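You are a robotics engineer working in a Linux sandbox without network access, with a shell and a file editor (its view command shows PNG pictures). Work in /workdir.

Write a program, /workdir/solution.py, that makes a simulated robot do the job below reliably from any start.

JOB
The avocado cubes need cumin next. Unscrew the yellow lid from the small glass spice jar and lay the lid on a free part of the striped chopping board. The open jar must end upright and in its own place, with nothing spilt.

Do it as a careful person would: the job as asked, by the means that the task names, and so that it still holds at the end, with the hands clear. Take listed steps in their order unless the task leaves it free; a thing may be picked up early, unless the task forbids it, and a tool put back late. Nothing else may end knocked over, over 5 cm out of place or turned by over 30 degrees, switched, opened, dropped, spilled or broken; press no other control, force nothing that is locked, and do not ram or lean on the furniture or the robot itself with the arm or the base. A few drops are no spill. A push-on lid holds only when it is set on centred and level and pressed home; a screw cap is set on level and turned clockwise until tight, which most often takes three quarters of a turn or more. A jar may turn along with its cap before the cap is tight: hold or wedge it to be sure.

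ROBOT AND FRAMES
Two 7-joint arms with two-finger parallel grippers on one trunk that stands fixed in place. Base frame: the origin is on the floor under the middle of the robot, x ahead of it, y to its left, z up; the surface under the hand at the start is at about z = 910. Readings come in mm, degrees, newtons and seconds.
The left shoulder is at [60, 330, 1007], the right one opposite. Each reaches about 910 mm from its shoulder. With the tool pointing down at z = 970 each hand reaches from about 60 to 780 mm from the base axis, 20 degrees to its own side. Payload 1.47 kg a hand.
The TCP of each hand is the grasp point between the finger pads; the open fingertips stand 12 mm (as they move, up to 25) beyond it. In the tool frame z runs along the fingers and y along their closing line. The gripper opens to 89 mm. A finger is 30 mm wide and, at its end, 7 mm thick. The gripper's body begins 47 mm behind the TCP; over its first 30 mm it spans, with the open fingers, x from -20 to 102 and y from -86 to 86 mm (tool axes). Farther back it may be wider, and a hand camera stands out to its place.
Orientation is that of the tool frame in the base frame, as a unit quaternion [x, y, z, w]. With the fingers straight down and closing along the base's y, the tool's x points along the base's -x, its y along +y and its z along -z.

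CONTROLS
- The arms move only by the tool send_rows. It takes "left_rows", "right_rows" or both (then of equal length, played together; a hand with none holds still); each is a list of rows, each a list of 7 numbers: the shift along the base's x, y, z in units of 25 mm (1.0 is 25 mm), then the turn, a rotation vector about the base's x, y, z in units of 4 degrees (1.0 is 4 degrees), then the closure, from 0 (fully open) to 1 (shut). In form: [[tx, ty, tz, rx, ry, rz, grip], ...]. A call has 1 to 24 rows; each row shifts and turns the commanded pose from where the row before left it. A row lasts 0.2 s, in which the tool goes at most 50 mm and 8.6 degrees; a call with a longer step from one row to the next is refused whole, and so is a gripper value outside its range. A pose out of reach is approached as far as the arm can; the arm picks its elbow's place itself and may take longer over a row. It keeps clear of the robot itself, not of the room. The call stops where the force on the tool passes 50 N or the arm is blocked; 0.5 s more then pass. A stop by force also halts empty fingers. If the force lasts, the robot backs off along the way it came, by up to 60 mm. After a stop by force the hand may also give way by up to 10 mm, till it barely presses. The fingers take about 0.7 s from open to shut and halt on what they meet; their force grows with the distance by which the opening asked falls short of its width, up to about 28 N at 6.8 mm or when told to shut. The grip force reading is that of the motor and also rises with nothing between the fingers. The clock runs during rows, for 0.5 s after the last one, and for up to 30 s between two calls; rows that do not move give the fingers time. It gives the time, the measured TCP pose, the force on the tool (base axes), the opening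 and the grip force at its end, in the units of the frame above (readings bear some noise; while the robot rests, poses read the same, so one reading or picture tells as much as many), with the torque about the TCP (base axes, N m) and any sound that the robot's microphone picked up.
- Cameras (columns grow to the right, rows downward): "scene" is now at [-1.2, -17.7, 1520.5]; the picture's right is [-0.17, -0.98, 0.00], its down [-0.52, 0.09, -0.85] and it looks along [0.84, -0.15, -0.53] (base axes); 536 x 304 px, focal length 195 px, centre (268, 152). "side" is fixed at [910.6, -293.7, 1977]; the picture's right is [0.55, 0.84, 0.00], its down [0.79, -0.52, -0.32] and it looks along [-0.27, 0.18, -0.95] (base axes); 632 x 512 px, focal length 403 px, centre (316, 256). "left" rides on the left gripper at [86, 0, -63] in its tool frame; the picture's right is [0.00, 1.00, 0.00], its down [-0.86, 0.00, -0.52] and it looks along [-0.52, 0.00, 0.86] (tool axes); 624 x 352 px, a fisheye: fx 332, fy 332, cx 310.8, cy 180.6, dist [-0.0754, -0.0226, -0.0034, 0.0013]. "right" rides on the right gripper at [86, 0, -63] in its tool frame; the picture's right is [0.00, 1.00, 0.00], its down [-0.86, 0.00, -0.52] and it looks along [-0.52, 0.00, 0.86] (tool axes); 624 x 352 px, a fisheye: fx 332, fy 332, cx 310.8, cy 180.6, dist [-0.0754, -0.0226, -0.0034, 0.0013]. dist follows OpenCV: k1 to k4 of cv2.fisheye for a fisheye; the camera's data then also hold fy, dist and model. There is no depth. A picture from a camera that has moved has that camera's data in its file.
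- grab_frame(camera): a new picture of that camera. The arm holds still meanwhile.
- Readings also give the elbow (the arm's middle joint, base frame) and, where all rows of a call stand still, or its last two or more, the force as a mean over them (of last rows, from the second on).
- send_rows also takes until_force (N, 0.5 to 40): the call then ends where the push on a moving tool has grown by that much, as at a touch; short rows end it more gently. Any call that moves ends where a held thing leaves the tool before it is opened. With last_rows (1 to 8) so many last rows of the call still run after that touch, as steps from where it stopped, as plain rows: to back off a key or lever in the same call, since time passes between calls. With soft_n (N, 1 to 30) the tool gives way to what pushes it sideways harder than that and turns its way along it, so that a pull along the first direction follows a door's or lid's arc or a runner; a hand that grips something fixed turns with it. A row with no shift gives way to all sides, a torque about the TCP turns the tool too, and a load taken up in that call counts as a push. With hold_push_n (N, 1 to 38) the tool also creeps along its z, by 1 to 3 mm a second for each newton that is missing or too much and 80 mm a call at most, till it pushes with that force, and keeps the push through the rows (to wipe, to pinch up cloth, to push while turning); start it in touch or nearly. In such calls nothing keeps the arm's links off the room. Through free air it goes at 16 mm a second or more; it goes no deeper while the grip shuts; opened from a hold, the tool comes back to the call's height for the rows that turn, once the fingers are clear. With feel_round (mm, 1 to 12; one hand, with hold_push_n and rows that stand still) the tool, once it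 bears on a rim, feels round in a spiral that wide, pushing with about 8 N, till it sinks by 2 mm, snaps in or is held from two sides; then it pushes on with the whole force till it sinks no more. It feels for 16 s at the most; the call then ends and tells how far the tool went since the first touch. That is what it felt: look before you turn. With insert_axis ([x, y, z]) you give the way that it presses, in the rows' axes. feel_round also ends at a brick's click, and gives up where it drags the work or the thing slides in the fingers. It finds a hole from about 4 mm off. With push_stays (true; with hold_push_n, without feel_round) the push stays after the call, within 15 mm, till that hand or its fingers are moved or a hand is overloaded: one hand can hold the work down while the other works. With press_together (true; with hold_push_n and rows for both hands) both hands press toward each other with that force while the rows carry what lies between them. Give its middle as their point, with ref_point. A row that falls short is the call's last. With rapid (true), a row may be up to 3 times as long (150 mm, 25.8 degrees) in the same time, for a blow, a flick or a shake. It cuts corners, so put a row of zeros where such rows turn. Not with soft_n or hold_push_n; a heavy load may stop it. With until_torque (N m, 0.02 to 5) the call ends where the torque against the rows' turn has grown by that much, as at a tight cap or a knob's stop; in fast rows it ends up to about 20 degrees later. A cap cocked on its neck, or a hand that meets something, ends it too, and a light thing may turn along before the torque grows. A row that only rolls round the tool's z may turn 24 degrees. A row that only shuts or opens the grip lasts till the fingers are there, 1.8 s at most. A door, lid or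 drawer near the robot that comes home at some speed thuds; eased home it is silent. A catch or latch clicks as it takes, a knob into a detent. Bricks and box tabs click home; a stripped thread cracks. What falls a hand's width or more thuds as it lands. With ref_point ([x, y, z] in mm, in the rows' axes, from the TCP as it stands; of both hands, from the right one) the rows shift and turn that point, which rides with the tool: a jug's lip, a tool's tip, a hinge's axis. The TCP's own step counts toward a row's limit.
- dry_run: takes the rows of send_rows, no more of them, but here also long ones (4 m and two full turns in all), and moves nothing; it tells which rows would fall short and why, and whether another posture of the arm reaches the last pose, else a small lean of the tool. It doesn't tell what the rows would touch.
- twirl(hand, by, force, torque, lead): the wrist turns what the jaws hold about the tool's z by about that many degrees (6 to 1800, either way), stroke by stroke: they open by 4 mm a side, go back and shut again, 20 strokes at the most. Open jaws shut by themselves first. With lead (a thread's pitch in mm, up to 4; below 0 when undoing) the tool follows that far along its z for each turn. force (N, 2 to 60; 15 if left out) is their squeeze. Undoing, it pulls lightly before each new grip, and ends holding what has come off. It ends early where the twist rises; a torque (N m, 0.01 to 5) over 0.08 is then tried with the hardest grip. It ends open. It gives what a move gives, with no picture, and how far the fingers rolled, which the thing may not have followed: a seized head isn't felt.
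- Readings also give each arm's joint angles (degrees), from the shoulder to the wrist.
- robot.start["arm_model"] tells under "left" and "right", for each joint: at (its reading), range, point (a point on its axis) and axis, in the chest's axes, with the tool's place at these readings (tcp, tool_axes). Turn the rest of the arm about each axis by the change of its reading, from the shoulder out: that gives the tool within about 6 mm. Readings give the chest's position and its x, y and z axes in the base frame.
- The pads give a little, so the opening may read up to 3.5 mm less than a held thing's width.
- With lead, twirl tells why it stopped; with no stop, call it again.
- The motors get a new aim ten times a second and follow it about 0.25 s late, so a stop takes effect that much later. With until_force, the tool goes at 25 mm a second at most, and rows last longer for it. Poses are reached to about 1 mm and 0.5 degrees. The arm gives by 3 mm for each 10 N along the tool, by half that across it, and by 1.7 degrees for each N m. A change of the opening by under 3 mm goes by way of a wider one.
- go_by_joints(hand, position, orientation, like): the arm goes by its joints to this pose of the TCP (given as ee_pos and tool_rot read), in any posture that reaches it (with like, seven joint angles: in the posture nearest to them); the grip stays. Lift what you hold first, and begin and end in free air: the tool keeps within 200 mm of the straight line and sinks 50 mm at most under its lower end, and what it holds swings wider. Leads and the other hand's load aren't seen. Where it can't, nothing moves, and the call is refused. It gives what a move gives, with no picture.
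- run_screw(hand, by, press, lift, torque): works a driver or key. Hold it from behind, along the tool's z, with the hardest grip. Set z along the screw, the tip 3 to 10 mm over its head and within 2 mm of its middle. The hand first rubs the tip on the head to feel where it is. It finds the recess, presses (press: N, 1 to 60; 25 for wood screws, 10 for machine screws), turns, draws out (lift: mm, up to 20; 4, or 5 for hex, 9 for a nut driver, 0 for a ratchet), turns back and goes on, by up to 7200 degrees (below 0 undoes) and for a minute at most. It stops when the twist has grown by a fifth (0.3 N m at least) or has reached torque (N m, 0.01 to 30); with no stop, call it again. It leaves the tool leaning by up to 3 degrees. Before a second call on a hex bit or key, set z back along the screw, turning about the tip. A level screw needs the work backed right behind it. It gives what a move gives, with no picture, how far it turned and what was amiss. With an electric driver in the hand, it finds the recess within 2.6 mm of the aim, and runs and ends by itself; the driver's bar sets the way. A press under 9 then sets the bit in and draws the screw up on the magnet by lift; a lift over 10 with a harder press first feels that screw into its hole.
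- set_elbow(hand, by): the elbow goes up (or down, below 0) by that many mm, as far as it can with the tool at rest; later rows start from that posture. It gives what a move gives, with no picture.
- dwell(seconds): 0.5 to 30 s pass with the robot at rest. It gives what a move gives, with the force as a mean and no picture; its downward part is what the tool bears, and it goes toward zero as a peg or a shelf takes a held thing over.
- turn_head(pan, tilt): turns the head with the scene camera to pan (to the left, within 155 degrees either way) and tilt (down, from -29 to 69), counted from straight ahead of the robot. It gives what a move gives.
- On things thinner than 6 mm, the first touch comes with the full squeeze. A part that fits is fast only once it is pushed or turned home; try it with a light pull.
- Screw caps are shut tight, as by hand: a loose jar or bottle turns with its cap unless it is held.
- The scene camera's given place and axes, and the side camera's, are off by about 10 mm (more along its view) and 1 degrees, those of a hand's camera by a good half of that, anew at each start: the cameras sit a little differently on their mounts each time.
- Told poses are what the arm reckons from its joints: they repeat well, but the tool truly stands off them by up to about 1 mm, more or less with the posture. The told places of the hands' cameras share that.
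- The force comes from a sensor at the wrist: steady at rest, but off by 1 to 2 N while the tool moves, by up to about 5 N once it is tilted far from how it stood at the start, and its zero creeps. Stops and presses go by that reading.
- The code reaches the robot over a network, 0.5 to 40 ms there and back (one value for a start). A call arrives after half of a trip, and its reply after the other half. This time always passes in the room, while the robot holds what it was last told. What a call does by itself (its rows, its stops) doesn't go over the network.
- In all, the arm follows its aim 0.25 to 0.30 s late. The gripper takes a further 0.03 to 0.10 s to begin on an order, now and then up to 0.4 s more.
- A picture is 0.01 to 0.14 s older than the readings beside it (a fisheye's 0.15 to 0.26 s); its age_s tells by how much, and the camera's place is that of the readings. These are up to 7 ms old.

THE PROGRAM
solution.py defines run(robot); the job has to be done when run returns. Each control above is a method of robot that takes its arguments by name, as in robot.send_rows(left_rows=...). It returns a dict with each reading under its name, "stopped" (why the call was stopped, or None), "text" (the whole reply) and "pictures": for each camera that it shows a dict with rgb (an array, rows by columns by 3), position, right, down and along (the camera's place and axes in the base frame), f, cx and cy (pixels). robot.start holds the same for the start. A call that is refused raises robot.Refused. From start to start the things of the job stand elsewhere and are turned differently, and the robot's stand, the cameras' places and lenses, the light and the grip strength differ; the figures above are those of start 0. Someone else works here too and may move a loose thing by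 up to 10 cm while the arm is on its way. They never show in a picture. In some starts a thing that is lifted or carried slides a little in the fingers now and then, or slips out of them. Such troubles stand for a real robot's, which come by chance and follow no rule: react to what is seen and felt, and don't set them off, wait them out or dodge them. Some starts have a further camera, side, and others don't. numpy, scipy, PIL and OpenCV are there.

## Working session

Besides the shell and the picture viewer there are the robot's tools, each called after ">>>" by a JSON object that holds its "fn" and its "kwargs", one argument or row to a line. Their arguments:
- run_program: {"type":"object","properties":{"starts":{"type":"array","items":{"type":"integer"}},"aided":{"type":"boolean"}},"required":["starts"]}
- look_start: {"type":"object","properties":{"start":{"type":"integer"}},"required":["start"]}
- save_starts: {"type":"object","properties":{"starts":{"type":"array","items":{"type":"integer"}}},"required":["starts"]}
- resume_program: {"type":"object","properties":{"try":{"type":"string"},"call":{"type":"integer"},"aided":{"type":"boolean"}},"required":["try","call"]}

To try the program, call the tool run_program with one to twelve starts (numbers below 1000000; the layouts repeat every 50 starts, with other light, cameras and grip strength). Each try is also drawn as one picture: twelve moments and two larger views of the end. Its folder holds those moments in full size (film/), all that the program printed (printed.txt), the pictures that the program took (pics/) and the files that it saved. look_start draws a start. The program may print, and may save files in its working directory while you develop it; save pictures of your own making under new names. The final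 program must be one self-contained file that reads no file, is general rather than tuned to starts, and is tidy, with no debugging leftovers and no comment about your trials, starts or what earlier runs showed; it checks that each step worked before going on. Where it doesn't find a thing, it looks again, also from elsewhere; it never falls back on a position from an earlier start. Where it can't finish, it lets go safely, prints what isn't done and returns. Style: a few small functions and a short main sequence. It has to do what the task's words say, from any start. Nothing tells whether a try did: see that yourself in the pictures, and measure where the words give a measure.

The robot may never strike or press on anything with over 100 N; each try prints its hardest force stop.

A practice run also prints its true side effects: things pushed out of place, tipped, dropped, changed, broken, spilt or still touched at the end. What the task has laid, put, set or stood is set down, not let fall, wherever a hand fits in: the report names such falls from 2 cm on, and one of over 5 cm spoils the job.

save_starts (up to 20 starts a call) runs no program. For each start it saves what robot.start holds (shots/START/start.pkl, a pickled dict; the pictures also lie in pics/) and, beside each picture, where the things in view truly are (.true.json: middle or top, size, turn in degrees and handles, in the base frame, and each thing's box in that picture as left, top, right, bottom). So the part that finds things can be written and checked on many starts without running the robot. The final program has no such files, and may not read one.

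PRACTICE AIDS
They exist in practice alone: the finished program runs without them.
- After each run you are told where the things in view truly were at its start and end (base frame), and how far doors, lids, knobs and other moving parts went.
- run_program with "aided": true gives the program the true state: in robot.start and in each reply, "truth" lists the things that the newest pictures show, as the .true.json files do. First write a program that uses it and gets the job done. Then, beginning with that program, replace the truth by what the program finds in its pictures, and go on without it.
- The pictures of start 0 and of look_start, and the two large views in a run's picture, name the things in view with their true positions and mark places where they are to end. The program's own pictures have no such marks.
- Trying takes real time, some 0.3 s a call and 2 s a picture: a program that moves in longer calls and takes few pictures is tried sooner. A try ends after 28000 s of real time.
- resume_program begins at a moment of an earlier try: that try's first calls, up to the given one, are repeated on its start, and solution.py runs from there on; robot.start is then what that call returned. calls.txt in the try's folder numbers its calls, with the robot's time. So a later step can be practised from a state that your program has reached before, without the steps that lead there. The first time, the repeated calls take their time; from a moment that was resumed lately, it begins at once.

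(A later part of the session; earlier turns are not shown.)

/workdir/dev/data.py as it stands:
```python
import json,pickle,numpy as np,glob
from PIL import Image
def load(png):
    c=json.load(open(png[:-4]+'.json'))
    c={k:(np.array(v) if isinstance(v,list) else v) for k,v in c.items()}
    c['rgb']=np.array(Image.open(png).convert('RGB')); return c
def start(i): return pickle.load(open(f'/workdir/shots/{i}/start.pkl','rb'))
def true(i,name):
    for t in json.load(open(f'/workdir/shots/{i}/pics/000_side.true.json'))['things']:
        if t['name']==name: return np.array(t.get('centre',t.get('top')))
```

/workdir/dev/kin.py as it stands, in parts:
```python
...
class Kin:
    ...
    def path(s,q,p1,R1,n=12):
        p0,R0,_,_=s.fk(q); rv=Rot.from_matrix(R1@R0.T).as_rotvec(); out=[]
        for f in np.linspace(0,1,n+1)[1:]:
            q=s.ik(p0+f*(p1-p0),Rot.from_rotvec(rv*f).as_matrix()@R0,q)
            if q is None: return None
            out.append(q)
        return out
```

```bash
cd /workdir; cut -c1-170 runs/015_start16/log.txt; tail -16 runs/015_start16/calls.txt | tr '\n' ';'; echo; echo == 13; grep -v "fit" runs/015_start13/log.txt | cut -c1-150 | head -12; echo; grep -h "^  !" runs/015*/log.txt | grep -v "changed by as much" | cut -c1-170 | head; for f in runs/015*/log.txt; do echo -n "$(grep -c lift_if $f) "; done
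```

```text
find_spot t=7 -> [ 736. -378.  935.] | right [ 640.2 -300.5 1149.8    0.1   50. ] w88.7 F[ 2.1 -0.2 -1. ] q[ 16  -8 -12 113  -7  35   8]
  fit 3 right 440 [ 617.9  111.8 1004. ] c=0.53 err [  3.9 -11.2   0. ] tilt 0
  fit 3 left 440 [ 615.8  122.7 1004. ] c=0.69 err [ 1.8 -0.3  0. ] tilt 0
  fit 3 scene 440 [ 585.8  131.8 1004. ] c=0.79 err [-28.2   8.8   0. ] tilt 0
  fit 4 left 60 [ 615.2  119.9 1004. ] c=0.58 err [ 1.2 -3.1  0. ] tilt 0
  fit 5 left 60 [ 613.6  121.  1004. ] c=0.86 err [-0.4 -2.   0. ] tilt 0
  fit 6 left 60 [ 614.9  122.  1004. ] c=0.75 err [ 0.9 -1.   0. ] tilt 0
grip_jar t=32 -> [ 614.9  122.  1004. ] | left [609.4 130.5 953.8 -55.4  14.7] w42.5 F[ 0.6  0.3 -1.1] q[ 115  -78  -84  129   66  -15 -142]
  ! 34.4 ['left_rows'] ['the left forearm leant on something, up to 52 N', 'hardest press of base, trunk or arm so far: 51 N', 'stopped in row 8 (left hand): the arm was 
  ! 35.4 ['left_rows'] ['the left forearm leant on something, up to 52 N', 'hardest press of base, trunk or arm so far: 52 N', 'stopped in row 3 (left hand): the arm was 
  ! 36.4 ['left_rows'] ['the left forearm leant on something, up to 52 N', 'hardest press of base, trunk or arm so far: 52 N', 'stopped in row 3 (left hand): the arm was 
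slide_jar t=36 -> [ 588.4  108.2 1004. ] | left [582.9 116.7 954.4 -54.5  16.2] w42.5 F[ 0.4 -0.2 -0.9] q[ 116  -86  -80  135   59  -27 -138]
  ! 37.2 ['left_rows'] ['the left forearm leant on something, up to 32 N', 'hardest press of base, trunk or arm so far: 52 N']
  ! 38.4 ['right_rows'] ['the left forearm leant on something, up to 43 N', 'hardest press of base, trunk or arm so far: 52 N']
  ! 41.5 ['right_rows'] ['the left forearm leant on something, up to 43 N', 'hardest press of base, trunk or arm so far: 52 N']
  ! 42.8 ['right_rows'] ['the left forearm leant on something, up to 41 N', 'hardest press of base, trunk or arm so far: 52 N']
  ! 46.6 ['right_rows'] ['the left forearm leant on something, up to 46 N', 'hardest press of base, trunk or arm so far: 52 N']
  ! 47.7 ['left_rows'] ['the left forearm leant on something, up to 50 N', 'hardest press of base, trunk or arm so far: 52 N', 'stopped in row 3 (left hand): the force on
  ! 48.9 ['left_rows'] ['hardest press of base, trunk or arm so far: 52 N']
  ! 50.6 ['left_rows'] ['hardest press of base, trunk or arm so far: 52 N']
  ! 53.2 ['left_rows'] ['hardest press of base, trunk or arm so far: 52 N']
20 29.5 s send_rows;21 29.5 s grab_frame;22 30.4 s send_rows;23 32.4 s send_rows;24 34.4 s send_rows;25 35.4 s send_rows;26 36.4 s send_rows;27 37.2 s send_rows;28 38.4 s send_rows;29 41.5 s send_rows;30 42.8 s send_rows;31 46.6 s send_rows;32 47.7 s send_rows;33 48.9 s send_rows;34 50.6 s send_rows;35 53.2 s send_rows;
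== 13
find_spot t=8 -> [ 734. -330.  935.] | right [ 639.1 -300.7 1148.5   -0.1   50. ] w88.9 F[ 0.  -0.3 -0.8] q[-39 -10  40 113   8  35  -2]
grip_jar t=34 -> [ 511.8 -233.4 1004. ] | left [ 511.3 -223.9  953.   -86.1   15.4] w42.8 F[ 2.3 -0.3 -4.3] q[  24   33   22   99  104   38 -135]
slide_jar t=34 -> [ 511.8 -233.4 1004. ] | left [ 511.3 -223.9  953.   -86.1   15.4] w42.8 F[ 2.3 -0.3 -4.3] q[  24   33   22   99  104   38 -135]
lift_if_free t=52 -> False | right [ 513.3 -229.5 1021.8  -46.    90.4] w39.2 F[-6.1  2.9  1.2] q[-66  -9  74 110   9  73  51]
lift_if_free t=65 -> False | right [ 515.  -231.1 1023.8  -46.1   90.4] w39.2 F[-7.5  3.7  2. ] q[-65  -8  73 110   9  73  51]
lift_if_free t=79 -> False | right [ 516.1 -231.2 1024.4  -45.4   90.3] w39.2 F[-8.7  4.6  4.3] q[-64  -7  73 110   8  73  52]
lift_if_free t=92 -> False | right [ 516.1 -232.  1025.1  -46.2   90.2] w39.2 F[-8.5  5.1  2.6] q[-62  -8  71 110   8  73  52]
lift_if_free t=109 -> True | right [ 518.9 -235.7 1051.8  -46.2   89.5] w38.5 F[-0.1  0.  -0.3] q[-60  -7  68 106   7  76  52]
unscrew t=109 -> None | left [ 512.1 -224.   952.7  -85.9   14.9] w42.5 F[ 3.3 -0.5 -1. ] q[  24   33   22   99  105   38 -136]
carry t=112 -> True | right [ 682.8 -330.1  980.1   -0.1   87.4] w38.5 F[-0.3 -0.5 -0.1] q[-39  42  60  75 -37  80  20]
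spot_is_free t=112 -> True
carry t=114 -> True | right [ 733.5 -330.5  981.9    0.3   87.5] w38.9 F[-0.2 -0.3 -0.1] q[-24  52  54  52 -40  88  15]

  ! 34.4 ['left_rows'] ['the left forearm leant on something, up to 52 N', 'hardest press of base, trunk or arm so far: 51 N', 'stopped in row 8 (left hand): the arm was 
  ! 35.4 ['left_rows'] ['the left forearm leant on something, up to 52 N', 'hardest press of base, trunk or arm so far: 52 N', 'stopped in row 3 (left hand): the arm was 
  ! 36.4 ['left_rows'] ['the left forearm leant on something, up to 52 N', 'hardest press of base, trunk or arm so far: 52 N', 'stopped in row 3 (left hand): the arm was 
  ! 37.2 ['left_rows'] ['the left forearm leant on something, up to 32 N', 'hardest press of base, trunk or arm so far: 52 N']
  ! 38.4 ['right_rows'] ['the left forearm leant on something, up to 43 N', 'hardest press of base, trunk or arm so far: 52 N']
  ! 41.5 ['right_rows'] ['the left forearm leant on something, up to 43 N', 'hardest press of base, trunk or arm so far: 52 N']
  ! 42.8 ['right_rows'] ['the left forearm leant on something, up to 41 N', 'hardest press of base, trunk or arm so far: 52 N']
  ! 46.6 ['right_rows'] ['the left forearm leant on something, up to 46 N', 'hardest press of base, trunk or arm so far: 52 N']
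  ! 48.9 ['left_rows'] ['hardest press of base, trunk or arm so far: 52 N']
  ! 50.6 ['left_rows'] ['hardest press of base, trunk or arm so far: 52 N']
4 5 4 4 0 4 4 4 4 
```

```bash
cd /workdir && wc -l dev/main.py && cat dev/main.py
```

```text
550 dev/main.py
"""Unscrew the spice jar's yellow lid and lay it on a free part of the chopping board.

The left hand holds the jar from the side. The right hand, on the board's side, undoes the lid
from above and lays it down. Lengths are in mm and angles in degrees.
"""
from functools import partial

import cv2
import numpy as np
from scipy.spatial.transform import Rotation

UP = np.array([0.0, 0.0, 1.0])
COUNTER_Z = 910.0
BOARD_Z = COUNTER_Z + 25.0
JAR_RADIUS = 21.5
LID_RADIUS, LID_HEIGHT = 19.5, 18.0
LID_ON_JAR_Z = COUNTER_Z + 94.0     # the middle of the shut lid
LOOSE_LID_Z = (COUNTER_Z + 9.0, COUNTER_Z + 19.0, BOARD_Z + 9.0)
THREAD_PITCH = 4.5
FULL_OPENING = 89.0
LID_DEPTH = 17.0                    # from the TCP to the middle of a held lid
HOLD_PITCH, HOLD_Z, HOLD_BACK = 15.0, COUNTER_Z + 43.0, 10.0
UPRIGHT_REACH = 625.0               # from the shoulder, for a hand straight above the lid
CARRY_Z = BOARD_Z + 46.0
NEAR_CONTRAST, FAR_CONTRAST = 0.35, 0.6     # what a lid must score close up, and in a search


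class NotDone(Exception):
    """A step failed and could not be made good."""


# ---------------------------------------------------------------- geometry

def grid(*axes):
    return np.stack(np.meshgrid(*axes, indexing="ij"), axis=-1).astype(float)


def ramp(values, low, high):
    return np.clip((values - low) / (high - low), 0.0, 1.0)


def at_height(point, z):
    return np.array([point[0], point[1], z])


def apart(a, b):
    """Horizontal distance."""
    return np.linalg.norm((a - b)[..., :2], axis=-1)


def tool_axes(heading, pitch):
    """Tool axes as columns: fingers along the heading, pitched down, closing line level."""
    h, p = np.radians([heading, pitch])
    z = np.array([np.cos(h) * np.cos(p), np.sin(h) * np.cos(p), -np.sin(p)])
    y = np.array([np.sin(h), -np.cos(h), 0.0])
    return np.column_stack([np.cross(y, z), y, z])


def ahead(heading):
    return tool_axes(heading, 0.0)[:, 2]


def half_turn(angle):
    """The same direction as an angle between -180 and 180."""
    return (angle + 180.0) % 360.0 - 180.0


def bearing(origin, point):
    """The heading from one point to another."""
    return np.degrees(np.arctan2(point[1] - origin[1], point[0] - origin[0]))


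# ---------------------------------------------------------------- pictures

def sample(view, image, points):
    """The image's values where a 2-D array of points shows; nan outside the picture."""
    x, y, z = ((points - view["position"]) @ view[axis] for axis in ("right", "down", "along"))
    if "dist" in view:
        radius = np.hypot(x, y) + 1e-9
        angle = np.arctan2(radius, z)
        scale = angle * np.polyval([*view["dist"][::-1], 1.0], angle ** 2) / radius
        scale = np.where(angle < 1.1, scale, 1e3)
    else:
        scale = 1.0 / np.maximum(z, 1e-3)
    pixels = (view["cx"] + view["f"] * x * scale, view["cy"] + view.get("fy", view["f"]) * y * scale)
    u, v = (np.clip(p, -9, 9999).astype(np.float32) for p in pixels)
    return cv2.remap(image.astype(np.float32), u, v, cv2.INTER_LINEAR, borderValue=(np.nan,) * 3)


def best_point(score, points, span):
    """The best-scoring of the points, refined within the span, and its score."""
    steps = grid(*(np.linspace(-s, s, 9 if s else 1) for s in span)).reshape(-1, 3)
    for zoom in (1.0, 0.3, 0.1, 0.0):
        parts = np.array_split(points, len(points) // 20000 + 1)
        values = np.concatenate([score(part) for part in parts])
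        best = points[np.argmax(values)]
        points = best + zoom * steps
    return best, float(values.max())


def log_colours(rgb):
    """Per pixel: the logarithms of red over green, of green over blue and of green."""
    red, green, blue = cv2.split(np.log(cv2.GaussianBlur(rgb.astype(np.float32), (0, 0), 0.8) + 8.0))
    return np.dstack([red - green, green - blue, green])


def counter_colour(view):
    """The worktop's colour in this camera, which stands for the light and the colour cast."""
    patch = grid(np.arange(320, 620, 10), np.arange(-350, 350, 10), [COUNTER_Z])[:, :, 0]
    values = sample(view, log_colours(view["rgb"]), patch).reshape(-1, 3)
    values = values[~np.isnan(values[:, 0])]
    return np.median(values[values[:, 1] > 0.6 * np.percentile(values[:, 1], 80)], axis=0)


def camera_shift(view, tcp, axes):
    """How far a hand camera is off its told place (tool axes), from its open fingers' outline."""
    corners = np.array([[15, 51.4, 2], [15, 51.4, 12], [15, 44.4, 12], [-15, 44.4, 12], [-15, 44.4, -15]])
    outward = np.array([[0, 0.7, 0], [0.4, 0, 0.6], [0, -0.4, 0.6], [0, -0.7, 0]])
    edge = corners[:-1] + np.linspace(0.15, 0.85, 6)[:, None, None] * np.diff(corners, axis=0)
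    inner, outer = (np.vstack([*side, *(side * [1, -1, 1])]) for side in (edge - outward, edge + outward))
    light = np.sqrt(cv2.GaussianBlur(view["rgb"][..., 0].astype(np.float32), (0, 0), 1.0))

    def contrast(shifts):
        finger, beside = (sample(view, light, tcp + (side - shifts[:, None]) @ axes.T)
                          for side in (inner, outer))
        return np.nan_to_num(beside - finger).mean(axis=1)

    return best_point(contrast, grid(*[np.arange(-18, 19)] * 3).reshape(-1, 3), (1.5, 1.5, 1.5))[0]


def lid_contrast(view, colour, margin, centres):
    """How well the colour's edges fit level lids at the centres, from about 0 to 1."""
    angles = np.linspace(0, 2 * np.pi, 32, endpoint=False)
    ring = np.column_stack([np.cos(angles), np.sin(angles), 0 * angles])
    facing = (centres - view["position"]) @ ring.T < -LID_RADIUS

    def step(level, across):
        edge = centres[:, None] + (LID_RADIUS - 1.0) * ring + (LID_HEIGHT / 2 - 0.5) * level
        inner, outer = (sample(view, colour, edge + side * margin * across) for side in (-1, 1))
        return np.nan_to_num(inner - outer)

    level = np.where(facing[..., None], -UP, UP)
    # Where glare whitens the top, the yellow ends at its near rim instead of its far one.
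    return (step(level, ring + level) + facing * step(UP, UP - ring)).mean(axis=1)


def fit_lid(view, near, span, heights):
    """The middle of the most lid-like yellow shape within span of a point, and its contrast."""
    red, yellow, _ = cv2.split(view["tint"])
    colour = ramp(yellow, 0.15, 0.7) * ramp(red, 0.02, 0.09) * ramp(red, 0.4, 0.28)
    offsets, fits = np.arange(-span, span + 1, 4), []
    for z in heights:
        places = grid(near[0] + offsets, near[1] + offsets, [z]).reshape(-1, 3)
        rough, _ = best_point(partial(lid_contrast, view, colour, 4.0), places, (4, 4, 0))
        margin = max(1.5, 2.4 * np.linalg.norm(rough - view["position"]) / view["f"])
        fits.append(best_point(partial(lid_contrast, view, colour, margin), rough[None], (3, 3, 0)))
    return max(fits, key=lambda fit: fit[1])


def see_lid(view, near, span, heights):
    lid, contrast = fit_lid(view, near, span, heights)
    return lid if contrast > NEAR_CONTRAST else None


def shows_wood(view, points):
    """Which points of a 2 mm grid show the board's wood: redder than worktop and avocado."""
    tint = np.nan_to_num(sample(view, view["tint"], points))
    red, yellow, _ = cv2.split(cv2.GaussianBlur(tint, (0, 0), 1.2))
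    return (red > 0.025) & (red + 0.15 * yellow > 0.06) & (yellow < 0.65)


def bare_board(view, points):
    """Which points lie on the board's bare top; wood must also hide the worktop beneath them."""
    return shows_wood(view, points) & shows_wood(view, points - (BOARD_Z - COUNTER_Z) * UP)


def free_spot(view, shoulder):
    """The roomiest bare place on the board within the arm's reach, or None."""
    points = grid(np.arange(400, 950, 2), np.arange(-520, 300, 2), [BOARD_Z])[:, :, 0]
    bare = bare_board(view, points).astype(np.uint8)
    room = 2.0 * cv2.distanceTransform(np.pad(bare, 1), cv2.DIST_L2, 5)[1:-1, 1:-1]
    reach = apart(points, shoulder)
    usable = (room > 38.0) & (reach < 790.0)
    if not usable.any():
        return None
    worth = np.where(usable, np.minimum(room, 55.0) - 0.2 * reach, -np.inf)
    return points.reshape(-1, 3)[np.argmax(worth)]


def spot_is_free(view, spot):
    """Whether the lid and the fingers beside it would meet nothing but bare board."""
    footprint = spot + grid(np.arange(-22, 23, 2), np.arange(-38, 39, 2), [0])[:, :, 0]
    return bare_board(view, footprint).mean() > 0.93


def jar_stands(view, place):
    """Whether the brown of the cumin shows where it would, above the label of an upright jar."""
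    front = place + JAR_RADIUS * ahead(bearing(place, view["position"]))
    band = np.array([[at_height(front, COUNTER_Z + height) for height in range(62, 78)]])
    return np.nan_to_num(sample(view, view["tint"], band))[..., 0].mean() > 0.06


# ---------------------------------------------------------------- the robot

class Rig:
    """The robot with its latest readings and its cameras' corrections."""

    def __init__(self, robot):
        self.robot = robot
        self.readings = robot.start
        self.colour = {name: counter_colour(robot.start["pictures"][name])
                       for name in ("scene", "left", "right")}
        self.left, self.right = Arm(self, "left", 1), Arm(self, "right", -1)

    def call(self, control, **arguments):
        self.readings = getattr(self.robot, control)(**arguments)

    def look(self, camera):
        view = dict(self.robot.grab_frame(camera=camera)["pictures"][camera])
        view["tint"] = log_colours(view["rgb"]) - self.colour[camera]
        return view


class Arm:
    """One arm; its pose is the TCP's place with the fingers' heading and pitch."""

    def __init__(self, rig, name, side):
        self.rig, self.name, self.side = rig, name, side
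        self.shoulder = np.array(rig.robot.start["arm_model"][name]["point"][0])
        self.closure = 0.0
        self.shift = camera_shift(rig.robot.start["pictures"][name], self.tcp, self.axes)

    def read(self, what):
        return np.array(self.rig.readings[f"{self.name}_{what}"])

    @property
    def tcp(self):
        return self.read("ee_pos")

    @property
    def axes(self):
        return Rotation.from_quat(self.read("tool_rot")).as_matrix()

    @property
    def pose(self):
        """The heading counts whole turns as the wrist is wound, so that turning back unwinds it."""
        x, y, z = self.axes.T
        wound = bearing(self.shoulder, self.tcp) + self.side * self.read("joint angles")[6]
        heading = wound + half_turn(np.degrees(np.arctan2(y[0], -y[1])) - wound)
        return np.array([*self.tcp, heading, np.degrees(np.arctan2(-z[2], x[2]))])

    def holds(self, radius):
        return self.closure == 1.0 and abs(self.read("gripper_width") - 2 * radius + 1.0) < 4.5

    def look(self):
        view = self.rig.look(self.name)
        view["position"] = view["position"] + self.axes @ self.shift
        return view

    def send(self, steps, until_force=None):
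        """Play steps of shift and turn; tells whether all of them ran."""
        rows = [[*(step[:3] / 25.0), *(step[3:] / 4.0), self.closure] for step in np.array(steps, float)]
        guard = {"until_force": until_force} if until_force else {}
        for first in range(0, len(rows), 24):
            self.rig.call("send_rows", **{f"{self.name}_rows": rows[first:first + 24]}, **guard)
            if self.rig.readings["stopped"]:
                return False
        return True

    def path_to(self, point, heading=None, pitch=None, step=35.0):
        start = self.pose
        goal = np.array([*point, start[3] if heading is None else heading,
                         start[4] if pitch is None else pitch])
        count = max(np.linalg.norm((goal - start)[:3]) / step, np.linalg.norm((goal - start)[3:]) / 7.0)
        return np.linspace(start, goal, int(count) + 2)[1:]

    def follow(self, path, until_force=None):
        """Go through the poses; tells whether the last one was reached."""
        point, axes, steps = self.tcp, self.axes, []
        for pose in path:
            turn = Rotation.from_matrix(tool_axes(*pose[3:]) @ axes.T).as_rotvec(degrees=True)
            turn *= 8.5 / max(np.linalg.norm(turn), 8.5)
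            steps.append([*(pose[:3] - point), *turn])
            point, axes = pose[:3], Rotation.from_rotvec(turn, degrees=True).as_matrix() @ axes
        return self.send(steps, until_force) and np.linalg.norm(self.tcp - point) < 6.0

    def move(self, point, heading=None, pitch=None, step=35.0, until_force=None):
        return self.follow(self.path_to(point, heading, pitch, step), until_force)

    def rise(self, by, rows=1, turn=0.0, until_force=None):
        """Shift along and turn about the vertical from the commanded pose."""
        return self.send([np.array([0, 0, by, 0, 0, turn]) / rows] * rows, until_force)

    def open_to(self, opening):
        self.closure = 1.0 - opening / FULL_OPENING
        self.send([np.zeros(6)])

    def grip(self, radius):
        self.open_to(0.0)
        return self.holds(radius)

    def upward_force(self):
        self.rig.call("dwell", seconds=0.5)
        return self.read("mean force")[2]

    def withdraw(self, x=480.0, y=300.0):
        """Go straight up, then to a lookout on the arm's own side."""
        if self.tcp[2] < COUNTER_Z + 130.0:
            self.move(at_height(self.tcp, COUNTER_Z + 135.0), step=20.0)
        self.move((x, self.side * y, COUNTER_Z + 240.0), 0.0, 50.0)


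# ---------------------------------------------------------------- finding things

def lookouts(arm, x):
    """Pictures of the worktop from one place after another."""
    for nearer, y in ((0.0, 300.0), (140.0, 300.0), (0.0, 140.0), (0.0, 430.0)):
        arm.withdraw(x - nearer, y)
        yield arm.look()


def find_spot(arm):
    for view in lookouts(arm, 640.0):
        spot = free_spot(view, arm.shoulder)
        if spot is not None:
            return spot
    raise NotDone("no free part of the board was found within reach")


def find_lid(rig, heights):
    """Search the whole worktop for the lid, with the hands' cameras and the head's."""
    middle = np.array([560.0, -40.0])
    for views in zip(lookouts(rig.right, 520.0), lookouts(rig.left, 520.0)):
        rig.call("turn_head", pan=0.0, tilt=42.0)
        fits = [fit_lid(view, middle, 440, heights) for view in (*views, rig.look("scene"))]
        lid, contrast = max(fits, key=lambda fit: fit[1])
        if contrast > FAR_CONTRAST:
            rig.left.withdraw(480.0, max(300.0, lid[1] + 260.0))
            rig.right.withdraw(480.0, max(300.0, 220.0 - lid[1]))
            return lid
    raise NotDone("the lid was not found")


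# ---------------------------------------------------------------- the jar

def grip_jar(holder, lid):
    """Close in on the jar from the side, looking at every stage; returns its lid's place or None."""
    heading = bearing(holder.shoulder, lid) - np.interp(apart(lid, holder.shoulder), (720, 860), (35, 15))
    holder.open_to(76.0)
    # Coming in steeply with the elbow high keeps the wrist and forearm well off the worktop.
    holder.move(at_height(lid - 110.0 * ahead(heading), HOLD_Z + 150.0), heading, 50.0)
    holder.rig.call("set_elbow", hand=holder.name, by=150.0)
    for back, above, step in ((110.0, 110.0, 35.0), (65.0, 25.0, 20.0), (HOLD_BACK, 0.0, 12.0)):
        if not holder.move(at_height(lid - back * ahead(heading), HOLD_Z + above), heading, HOLD_PITCH, step):
            return None
        seen = see_lid(holder.look(), lid, 60, [LID_ON_JAR_Z])
        if seen is None or apart(seen, lid) > 0.35 * back + 6.0:
            return None
        lid = seen
    holder.move(at_height(lid - HOLD_BACK * ahead(heading), HOLD_Z), heading, HOLD_PITCH)
    return lid if holder.grip(JAR_RADIUS) else None


def slide_jar(holder, place, goal):
    """Slide the held jar over the worktop; returns where it has got to."""
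    offset = place - holder.tcp
    for _ in range(3):
        if holder.holds(JAR_RADIUS) and apart(holder.tcp + offset, goal) > 4.0:
            holder.move(goal - offset, step=5.0, until_force=8.0)
    return at_height(holder.tcp + offset, LID_ON_JAR_Z)


def back_off(holder):
    holder.open_to(76.0)
    holder.move(holder.tcp - 70.0 * ahead(holder.pose[3]) + 40.0 * UP, step=12.0)


def hold_jar(rig):
    """Grip the jar and bring it within the turning hand's reach; returns its own and its new place."""
    holder, shoulder, home = rig.left, rig.right.shoulder, None
    for _ in range(5):
        lid = grip_jar(holder, find_lid(rig, [LID_ON_JAR_Z]))
        if lid is not None:
            home = lid if home is None else home
            excess = max(apart(lid, shoulder) - UPRIGHT_REACH, 0.0)
            lid = slide_jar(holder, lid, lid + excess * ahead(bearing(lid, shoulder)))
            if holder.holds(JAR_RADIUS):
                return home, lid
        back_off(holder)
    raise NotDone("the jar could not be gripped")


def put_jar_back(holder, place, home):
    """Leave the open jar in its own place; tells whether it is seen standing there."""
    slide_jar(holder, place, home)
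    back_off(holder)
    stands = jar_stands(holder.look(), home)
    holder.withdraw()
    return stands


# ---------------------------------------------------------------- unscrewing

def lift_if_free(turner, unloaded):
    """Pull lightly on the gripped lid, and lift it clear of the jar if it gives."""
    for by, rows, guard in ((3.0, 3, None), (24.0, 8, 4.0)):
        lifted = turner.rise(by, rows, until_force=guard)
        if not lifted or unloaded - turner.upward_force() > 1.0:
            turner.rise(-3.0)
            return False
    return turner.holds(LID_RADIUS)


def turn_till_free(turner, lid, first, last):
    """Turn the lid anticlockwise in strokes between two headings; tells whether it is off and held."""
    climb = THREAD_PITCH * (last - first) / 360.0
    for stroke in range(8):
        turner.move(lid + (LID_DEPTH + min(stroke * climb, 3.0)) * UP, first, 90.0, step=8.0)
        unloaded = turner.upward_force()
        if not turner.grip(LID_RADIUS):
            return False
        turner.rise(climb, rows=12, turn=last - first)
        if lift_if_free(turner, unloaded):
            return True
        if not turner.holds(LID_RADIUS):
            return False
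        turner.open_to(52.0)
    return False


def unscrew(holder, turner, lid):
    """Take the lid off the held jar, in strokes that keep clear of the holding hand."""
    middle, outward = holder.pose[3], bearing(turner.shoulder, lid)
    first, last = np.clip([middle - 40.0, middle + 40.0], outward - 160.0, outward + 160.0)
    hover = (LID_DEPTH + 36.0) * UP
    for attempt in range(4):
        turner.open_to(58.0)
        if not holder.holds(JAR_RADIUS) or not turner.move(lid + hover, middle, 90.0):
            raise NotDone("the hands could not get at the jar and its lid")
        lid = see_lid(turner.look(), lid, 24, [LID_ON_JAR_Z])
        if lid is None and attempt == 0:
            raise NotDone("the lid was not seen on the held jar")
        if lid is None:
            return      # it is off, but has slipped from the fingers
        turner.move(lid + hover, first, 90.0)
        if turn_till_free(turner, lid, first, last):
            return
    raise NotDone("the lid did not come off")


# ---------------------------------------------------------------- the loose lid

def reaching_pitch(arm, point):
    """The steepest pitch at which the hand comfortably reaches a low point."""
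    return 90.0 - np.clip((apart(point, arm.shoulder) - 662.0) / 4.8, 0.0, 30.0)


def carry(arm, goal, heading, pitch, jar):
    """Carry the lid low over the worktop, and higher where it passes the jar."""
    path = arm.path_to(goal, heading, pitch, step=20.0)
    path[:, 2] = CARRY_Z + 68.0 * ramp(apart(path[:, :2], jar[:2]), 130.0, 70.0)
    if arm.holds(LID_RADIUS) and abs(path[0, 2] - arm.tcp[2]) > 15.0:
        arm.move(at_height(arm.tcp, path[0, 2]), step=15.0)
    return arm.holds(LID_RADIUS) and arm.follow(path) and arm.holds(LID_RADIUS)


def set_down(arm):
    """Lower the lid till it touches the board, then let go and rise."""
    rest_z = BOARD_Z + LID_HEIGHT / 2 + LID_DEPTH
    for _ in range(3):
        arm.move(at_height(arm.tcp, rest_z - 12.0), step=3.0, until_force=4.0)
        if arm.rig.readings["stopped"] and arm.tcp[2] < rest_z + 17.0:
            arm.open_to(54.0)
            arm.move(arm.tcp - 60.0 * arm.axes[:, 2], step=15.0)
            return True
    return False


def lay_lid(arm, spot, jar):
    """Lay the held lid on the spot, or on another if that is taken; tells whether it is seen there."""
    for _ in range(3):
        heading, pitch = bearing(arm.shoulder, spot), reaching_pitch(arm, spot)
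        above = spot - LID_DEPTH * tool_axes(heading, pitch)[:, 2]
        if carry(arm, above - 50.0 * ahead(heading), heading, pitch, jar) and spot_is_free(arm.look(), spot):
            if carry(arm, above, heading, pitch, jar) and set_down(arm):
                laid = see_lid(arm.look(), spot, 40, [BOARD_Z + LID_HEIGHT / 2])
                return laid is not None and apart(laid, spot) < 15.0
        if not arm.holds(LID_RADIUS):
            return False
        spot = find_spot(arm)
    raise NotDone("the lid could not be laid on the board")


def pick_up(arm, lid, jar):
    """Take the loose lid from above, near the jar with the hand's flat side to it."""
    heading, pitch = bearing(arm.shoulder, lid), reaching_pitch(arm, lid)
    if apart(lid, jar) < 150.0:
        heading += np.clip(half_turn(bearing(jar, lid) - heading), -150.0, 150.0)
        pitch = 90.0
    along = tool_axes(heading, pitch)[:, 2]
    arm.open_to(62.0)
    for back in (135.0, 45.0):
        reached = arm.move(lid - (LID_DEPTH + back) * along, heading, pitch)
        seen = see_lid(arm.look(), lid, 60, LOOSE_LID_Z)
        if not reached or seen is None or apart(seen, lid) > 0.4 * back:
            return False
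        lid = seen
    arm.move(lid - LID_DEPTH * along + 0.15 * (90.0 - pitch) * UP, heading, pitch, step=5.0, until_force=6.0)
    if not arm.grip(LID_RADIUS):
        arm.open_to(62.0)
    return arm.holds(LID_RADIUS)


# ---------------------------------------------------------------- the job

def let_go_safely(rig):
    """Set down whatever is held and take both hands away, the turning hand first."""
    for arm in (rig.right, rig.left):
        if arm.closure == 1.0 and arm.read("gripper_width") > 5.0:
            arm.move(at_height(arm.tcp, COUNTER_Z + 20.0), step=4.0, until_force=4.0)
        arm.open_to(60.0)
        arm.withdraw()


def do_job(rig):
    spot = find_spot(rig.right)
    home, jar = hold_jar(rig)
    rig.left.rise(-3.0)     # presses the jar onto the worktop
    unscrew(rig.left, rig.right, jar)
    rig.left.rise(3.0)
    laid = lay_lid(rig.right, spot, jar)
    rig.right.withdraw()
    stands = put_jar_back(rig.left, jar, home)
    for _ in range(6):
        laid = laid or (pick_up(rig.right, find_lid(rig, LOOSE_LID_Z), home) and lay_lid(rig.right, spot, home))
    rig.right.withdraw()
    if not laid:
        raise NotDone("the lid does not lie on the board")
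    if not stands:
        raise NotDone("the jar was not seen upright in its place")


def run(robot):
    rig = Rig(robot)
    try:
        do_job(rig)
        print("Done: the jar stands open and its lid lies on the board.")
    except (NotDone, robot.Refused) as reason:
        print(f"Not done: {reason}.")
        let_go_safely(rig)
```

```bash
cd /workdir && cat dev/wrap.py dev/build.sh dev/kin.py; ls dev runs
```

```text
# ---- development logging (not part of the final program)
import pickle as _pk, time as _time
np.set_printoptions(precision=1, suppress=True, linewidth=220)
_LOG = open("log.txt", "w")
def _p(*a): print(*a, file=_LOG, flush=True)
_S = {"truth": None, "views": [], "rig": None}
def _thing(name):
    t = _S["truth"]
    t = (t["things"] if isinstance(t, dict) else t) or []
    return next((a for a in t if a["name"] == name), None)
_look0 = Rig.look
def _look(self, camera):
    r = self.robot.grab_frame(camera=camera); _S["truth"] = r.get("truth"); _S["rig"] = self
    view = dict(r["pictures"][camera]); view["tint"] = log_colours(view["rgb"]) - self.colour[camera]
    view["name"] = camera; view["lid"] = _thing("lid"); view["jar"] = _thing("jar of cumin"); view["t"] = self.readings["t"]
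    view["colour"] = self.colour[camera]
    if camera != "scene":
        arm = getattr(self, camera); view["tcp"], view["axes"], view["shift"] = arm.tcp, arm.axes, arm.shift
    _S["views"].append(view)
    return view
Rig.look = _look
_fit0 = fit_lid
def fit_lid(view, near, span, heights):
    p, c = _fit0(view, near, span, heights); t = view.get("lid")
    view.setdefault("fits", []).append((np.array(near), span, list(heights), p, c))
    _p("  fit", len(_S["views"]) - 1, view.get("name"), span, p, "c=%.2f" % c, *(("err", p - t["centre"], "tilt", t["tilt"]) if t else ()))
    return p, c
_call0 = Rig.call
def _call(self, control, **kw):
    _call0(self, control, **kw); r = self.readings
    extra = [l[:150] for l in r["text"].split("\n") if not l.startswith(("left", "right", "chest", "head", "t:", "stops so"))]
    extra = [l[:95] for l in extra]
    if extra: _p("  !", r["t"], [k for k in kw if k.endswith("rows")], extra)
Rig.call = _call
def _trace(name):
    f = globals()[name]
    def g(*a, **k):
        out = f(*a, **k); rig = _S["rig"]
        arms = [x for x in a if isinstance(x, Arm)]
        show = [getattr(o, "name", o) for o in out] if isinstance(out, tuple) else out
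        _p(name, "t=%.0f" % rig.readings["t"], "->", show, *[f"| {x.name} {x.pose} w{x.read('gripper_width')} F{x.read('contact_force')} q{x.read('joint angles').round().astype(int)}" for x in arms[:1]])
        return out
    globals()[name] = g
for _n in TRACED: _trace(_n)
_run0 = run
def run(robot):
    try: _run0(robot)
    finally:
        _pk.dump([{k: v for k, v in view.items() if k != "tint"} for view in _S["views"]], open("views.pkl", "wb"))
#!/bin/bash
cd /workdir
(cat dev/main.py; echo 'TRACED = [n for n in "find_spot grip_jar lift_if_free unscrew carry put_jar_back lay_lid set_down pick_up spot_is_free jar_stands slide_jar".split() if n in globals()]'; cat dev/wrap.py) > solution.py
python3 -c "import ast;ast.parse(open('solution.py').read())"
import numpy as np, pickle
from scipy.spatial.transform import Rotation as Rot
from base import tool_axes
def rodr(a,t):
    K=np.array([[0,-a[2],a[1]],[a[2],0,-a[0]],[-a[1],a[0],0]])
    return np.eye(3)+np.sin(t)*K+(1-np.cos(t))*K@K
class Kin:
    def __init__(s,start,h):
        m=start['arm_model'][h]; o=np.array(start['chest position'])
        s.at=np.array(m['at']); s.rng=np.array(m['range']); s.pt=np.array(m['point'])+o
        s.ax=np.array(m['axis']); s.ax/=np.linalg.norm(s.ax,axis=1)[:,None]
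        s.tcp=np.array(m['tcp'])+o; s.R=np.array(m['tool_axes']).T
    def fk(s,q):
        R=np.eye(3); t=np.zeros(3); P=[];A=[]
        for p,a,d in zip(s.pt,s.ax,np.radians(q-s.at)):
            P.append(R@p+t);A.append(R@a)
            r=rodr(a,d); t=t+R@(p-r@p); R=R@r
        return R@s.tcp+t,R@s.R,np.array(P),np.array(A)
    def ik(s,p,R,q,it=80):
        q=np.array(q,float)
        for _ in range(it):
            pp,RR,P,A=s.fk(q)
            e=np.r_[(p-pp)/300,Rot.from_matrix(R@RR.T).as_rotvec()]
            if np.linalg.norm(e)<1e-3: return q
            J=np.vstack([np.cross(A,pp-P).T/300,A.T])
            d=J.T@np.linalg.solve(J@J.T+0.002*np.eye(6),e)
            d*=min(1,0.4/np.abs(d).max())
            q=np.clip(q+np.degrees(d),s.rng[:,0]+3,s.rng[:,1]-3)
        return None
    def path(s,q,p1,R1,n=12):
        p0,R0,_,_=s.fk(q); rv=Rot.from_matrix(R1@R0.T).as_rotvec(); out=[]
        for f in np.linspace(0,1,n+1)[1:]:
            q=s.ik(p0+f*(p1-p0),Rot.from_rotvec(rv*f).as_matrix()@R0,q)
            if q is None: return None
            out.append(q)
        return out
dev:
base.py
build.sh
cam.py
data.py
exp1.py
kin.py
main.py
main_v1.py
sheet.py
t1.py
t10.py
t11.py
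t12.py
t13.py
t14.py
t15.py
t2.py
t3.py
t4.py
t5.py
t6.py
t7.py
t8.py
t9.py
views.py
vis.py
wrap.py

runs:
002_start0
003_start0
004_start5
005_start5
006_start5
007_start5
008_start5
009_start0
009_start1
009_start5
010_start10
010_start2
010_start3
010_start4
010_start6
010_start7
010_start8
010_start9
011_start6
012_start10
012_start3
012_start7
013_start10
013_start3
013_start7
014_start1
014_start11
014_start13
014_start3
014_start7
014_start8
015_start12
015_start13
015_start14
015_start15
015_start16
015_start17
015_start18
015_start19
015_start8
```

```bash
cd /workdir && cat runs/015_start16/log.txt; cat runs/015_start16/calls.txt | cut -c1-200 | head -60; cat dev/exp1.py; cat dev/t7.py
```

```text
find_spot t=7 -> [ 736. -378.  935.] | right [ 640.2 -300.5 1149.8    0.1   50. ] w88.7 F[ 2.1 -0.2 -1. ] q[ 16  -8 -12 113  -7  35   8]
  fit 3 right 440 [ 617.9  111.8 1004. ] c=0.53 err [  3.9 -11.2   0. ] tilt 0
  fit 3 left 440 [ 615.8  122.7 1004. ] c=0.69 err [ 1.8 -0.3  0. ] tilt 0
  fit 3 scene 440 [ 585.8  131.8 1004. ] c=0.79 err [-28.2   8.8   0. ] tilt 0
  fit 4 left 60 [ 615.2  119.9 1004. ] c=0.58 err [ 1.2 -3.1  0. ] tilt 0
  fit 5 left 60 [ 613.6  121.  1004. ] c=0.86 err [-0.4 -2.   0. ] tilt 0
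  fit 6 left 60 [ 614.9  122.  1004. ] c=0.75 err [ 0.9 -1.   0. ] tilt 0
grip_jar t=32 -> [ 614.9  122.  1004. ] | left [609.4 130.5 953.8 -55.4  14.7] w42.5 F[ 0.6  0.3 -1.1] q[ 115  -78  -84  129   66  -15 -142]
  ! 34.4 ['left_rows'] ['the left forearm leant on something, up to 52 N', 'hardest press of base, trunk or arm so far: 51 N', 'stopped in row 8 (left hand): the arm was blocked (forearm on something outside); the commanded']
  ! 35.4 ['left_rows'] ['the left forearm leant on something, up to 52 N', 'hardest press of base, trunk or arm so far: 52 N', 'stopped in row 3 (left hand): the arm was blocked (forearm on something outside); the commanded']
  ! 36.4 ['left_rows'] ['the left forearm leant on something, up to 52 N', 'hardest press of base, trunk or arm so far: 52 N', 'stopped in row 3 (left hand): the arm was blocked (forearm on something outside); the commanded']
slide_jar t=36 -> [ 588.4  108.2 1004. ] | left [582.9 116.7 954.4 -54.5  16.2] w42.5 F[ 0.4 -0.2 -0.9] q[ 116  -86  -80  135   59  -27 -138]
  ! 37.2 ['left_rows'] ['the left forearm leant on something, up to 32 N', 'hardest press of base, trunk or arm so far: 52 N']
  ! 38.4 ['right_rows'] ['the left forearm leant on something, up to 43 N', 'hardest press of base, trunk or arm so far: 52 N']
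  ! 41.5 ['right_rows'] ['the left forearm leant on something, up to 43 N', 'hardest press of base, trunk or arm so far: 52 N']
  ! 42.8 ['right_rows'] ['the left forearm leant on something, up to 41 N', 'hardest press of base, trunk or arm so far: 52 N']
  ! 46.6 ['right_rows'] ['the left forearm leant on something, up to 46 N', 'hardest press of base, trunk or arm so far: 52 N']
  ! 47.7 ['left_rows'] ['the left forearm leant on something, up to 50 N', 'hardest press of base, trunk or arm so far: 52 N', 'stopped in row 3 (left hand): the force on the tool changed by as much as was asked; the comman']
  ! 48.9 ['left_rows'] ['hardest press of base, trunk or arm so far: 52 N']
  ! 50.6 ['left_rows'] ['hardest press of base, trunk or arm so far: 52 N']
  ! 53.2 ['left_rows'] ['hardest press of base, trunk or arm so far: 52 N']
1 6.1 s send_rows
2 7.2 s send_rows
3 7.3 s grab_frame
4 8.8 s send_rows
5 8.8 s grab_frame
6 14.2 s send_rows
7 15.4 s send_rows
8 15.4 s grab_frame
9 16.6 s turn_head
10 16.6 s grab_frame
11 19.0 s send_rows
12 20.1 s send_rows
13 21.1 s send_rows
14 23.2 s send_rows
15 24.4 s set_elbow
16 25.9 s send_rows
17 25.9 s grab_frame
18 27.9 s send_rows
19 27.9 s grab_frame
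20 29.5 s send_rows
21 29.5 s grab_frame
22 30.4 s send_rows
23 32.4 s send_rows
24 34.4 s send_rows
25 35.4 s send_rows
26 36.4 s send_rows
27 37.2 s send_rows
28 38.4 s send_rows
29 41.5 s send_rows
30 42.8 s send_rows
31 46.6 s send_rows
32 47.7 s send_rows
33 48.9 s send_rows
34 50.6 s send_rows
35 53.2 s send_rows

def run(robot):
    np.set_printoptions(precision=0, suppress=True, linewidth=200)
    rig = Rig(robot)
    lid = find_lid(rig, [LID_ON_JAR_Z])
    for R in (rig.left, rig.right):
        def show(tag):
            print(tag, R.pose, R.read("joint angles"), R.read("elbow"), [l[:60] for l in rig.readings["text"].split("\n") if "lean" in l or "stopped" in l or "short" in l])
        if apart(lid, R.shoulder) > 760: continue
        heading = R.bearing(lid) - R.side * 35
        R.move(at_height(lid - 110 * ahead(heading), HOLD_Z + 150), heading, 50); show(R.name)
        rig.call("set_elbow", hand=R.name, by=150.0); show(" +150")
        R.move(at_height(lid - 110 * ahead(heading), HOLD_Z + 110), heading, HOLD_PITCH); show("go")
        R.move(at_height(lid - 65 * ahead(heading), HOLD_Z + 25), heading, HOLD_PITCH, 20); show("go")
        R.move(at_height(lid - 15 * ahead(heading), HOLD_Z), heading, HOLD_PITCH, 12); show("go")
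        rig.look("scene")
        R.move(R.tcp - 70.0 * ahead(heading) + 40.0 * UP, step=12.0)
        R.withdraw(); show("back")
import numpy as np
from kin import *
from data import start
from scipy.optimize import least_squares
np.set_printoptions(precision=1,suppress=True,linewidth=200)
S=start(7)
K={h:Kin(S,h) for h in('left','right')}
touch=[('right',[154,-72,-103,114,-3,-12,-72],953),('right',[148,-65,-110,119,-48,-15,-26],973),('right',[148,-67,-101,134,-26,-14,-51],969),('left',[98,-78,-97,142,-44,1,-45],976),('left',[72,-87,-93,157,-26,30,-70],955),('left',[123,-77,-95,148,-22,4,-66],958),('right',[96,-84,-93,155,-23,22,-71],954)]
def low(h,q,z,par):
    p,R,P,A=K[h].fk(np.array(q,float)); s=1 if h=='left' else -1
    return P[5][2]+z-p[2]+s*par[0]*A[5][2]-par[1]-910
if __name__=='__main__':
    r=least_squares(lambda par:[low(*t,par) for t in touch],[60,35]); print(r.x,r.fun)
    for t in [('left',[123,-76,-93,148,-10,3,-76],954),('left',[72,-84,-92,157,-20,29,-75],953),('right',[148,-71,-101,120,2,-18,-75],953),('left',[161,-73,-96,119,22,-16,-96],953),('left',[125,-64,-85,145,52,6,-124],953)]: print(low(*t,r.x))
```

```bash
cd /workdir && grep -h "^grip_jar" runs/01[45]*/log.txt | cut -c1-220; python3 - <<'E'
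import sys; sys.path.insert(0,'dev')
from data import *
s=start(0); import pprint
pprint.pprint(s['arm_model']['left'])
for i in range(20):
    s=start(i); print(i, s['left_joint angles'], s['left_ee_pos'], true(i,'lid')['centre'])
E
```

```text
grip_jar t=31 -> [ 664.5   61.7 1004. ] | left [659.4  70.5 953.8 -59.5  15.1] w42.2 F[0.8 0.8 0. ] q[  42   25  -34  115  117   60 -133]
grip_jar t=27 -> None | left [ 396.8  214.6 1062.2  -64.5   15. ] w76.0 F[ 0.1 -0.3  0.2] q[  29  -53  -37  162   60   45 -107]
grip_jar t=50 -> [ 449.5  122.2 1004. ] | left [444.7 132.1 952.9 -63.8  15. ] w42.8 F[ 0.3 -0.2  0.5] q[  34  -16  -29  157  104   53 -145]
grip_jar t=30 -> [ 511.3 -234.3 1004. ] | left [ 510.7 -224.8  953.1  -86.4   14.8] w42.5 F[ 2.  -0.2 -4.4] q[  23   33   23   99  104   38 -136]
grip_jar t=32 -> [ 425.1  181.1 1004. ] | left [419.6 189.5 953.1 -57.1  15. ] w41.1 F[ 1.3 -2.8 -1.1] q[  46  -37  -49  165   95   35 -145]
grip_jar t=33 -> [ 591.7  134.8 1004. ] | left [586.  143.9 952.5 -56.5  14.5] w42.6 F[ 1.  -0.9  0.1] q[  17    8  -13  134  112   57 -142]
grip_jar t=26 -> None | left [ 450.5  246.  1062.4  -56.4   14.7] w75.9 F[ 0.   0.3 -0.8] q[  44  -54  -48  158   56   29 -106]
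grip_jar t=42 -> None | left [ 451.3  246.2 1062.3  -55.7   14.9] w75.9 F[ 0.   0.2 -0.2] q[  22  -39  -32  156   75   46 -116]
grip_jar t=58 -> None | left [ 450.7  246.9 1062.8  -56.1   15.1] w75.9 F[-0.3  0.4 -0.3] q[   6  -34  -20  155   79   57 -118]
grip_jar t=74 -> None | left [ 451.3  247.  1063.2  -56.3   14.9] w75.9 F[-0.2  0.2 -0.5] q[  -7  -32  -10  155   83   64 -119]
grip_jar t=90 -> None | left [ 452.1  246.9 1062.3  -56.1   15.2] w75.9 F[ 0.   0.  -0.8] q[ -16  -32   -2  154   85   68 -120]
grip_jar t=32 -> [ 554.9   71.2 1004. ] | left [550.1  79.5 952.9 -62.   14.9] w41.5 F[ 3.2 -1.1 -1.2] q[  31    6  -19  136  114   55 -143]
grip_jar t=34 -> [ 511.8 -233.4 1004. ] | left [ 511.3 -223.9  953.   -86.1   15.4] w42.8 F[ 2.3 -0.3 -4.3] q[  24   33   22   99  104   38 -135]
grip_jar t=33 -> [ 652.8  172.7 1004. ] | left [646.3 180.7 953.8 -48.9  15. ] w42.8 F[ 0.3 -0.5  0.7] q[  32   16  -33  126  117   58 -139]
grip_jar t=32 -> [ 456.2   65.8 1004. ] | left [452.7  76.  952.9 -68.3  14.8] w42.8 F[-0.2  0.6 -0.1] q[  88  -25  -70  150  105   36 -152]
grip_jar t=32 -> [ 614.9  122.  1004. ] | left [609.4 130.5 953.8 -55.4  14.7] w42.5 F[ 0.6  0.3 -1.1] q[ 115  -78  -84  129   66  -15 -142]
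grip_jar t=31 -> [ 386.    74.3 1004. ] | left [383.2  84.  952.7 -72.5  14.7] w41.6 F[2.5 2.1 1.8] q[  34  -21  -21  162  104   53 -145]
grip_jar t=32 -> [ 434.7 -226.7 1004. ] | left [ 434.4 -215.8  952.8  -91.    15. ] w42.8 F[0.4 1.  0.2] q[  43   23    2  112  112   49 -138]
grip_jar t=31 -> [ 580.7  166.9 1004. ] | left [574.7 174.8 952.6 -52.4  15.1] w41.4 F[0.1 0.6 0.2] q[ 102  -48  -89  134  103   13 -161]
grip_jar t=32 -> [ 528.9  134.1 1004. ] | left [523.3 142.2 952.3 -56.8  14.7] w42.3 F[-0.1  0.2 -0.4] q[  62   -5  -56  146  112   52 -146]
{'at': [76.62, -25.61, -30.57, 86.2, -14.11, 115.62, -137.69],
 'axis': [[0.0, 0.0, -1.0],
          [0.9729, 0.2314, 0.0],
          [0.1, -0.4205, -0.9018],
          [0.7316, 0.6454, -0.2198],
          [-0.6663, 0.6085, -0.431],
          [0.6743, 0.7385, 0.0001],
          [0.001, -0.0011, 1.0]],
 'point': [[60.0, 330.0, 0.0],
           [60.0, 330.0, 0.0],
           [30.7, 453.2, 264.2],
           [66.1, 419.7, 283.8],
           [283.1, 247.1, 499.2],
           [283.1, 247.1, 499.2],
           [339.1, 196.0, 402.1]],
 'range': [[-175.0, 175.0],
           [-116.0, 118.0],
           [-175.0, 175.0],
           [-3.0, 181.0],
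           [-175.0, 175.0],
           [-95.0, 178.0],
           [-175.0, 175.0]],
 'slides': [False, False, False, False, False, False, False],
 'tcp': [339.0, 196.1, 252.3],
 'tool_axes': [[-1.0, 0.0015, 0.001],
               [0.0015, 1.0, 0.0011],
               [-0.001, 0.0011, -1.0]]}Traceback (most recent call last):
  File "<stdin>", line 6, in <module>
IndexError: only integers, slices (`:`), ellipsis (`...`), numpy.newaxis (`None`) and integer or boolean arrays are valid indices
```

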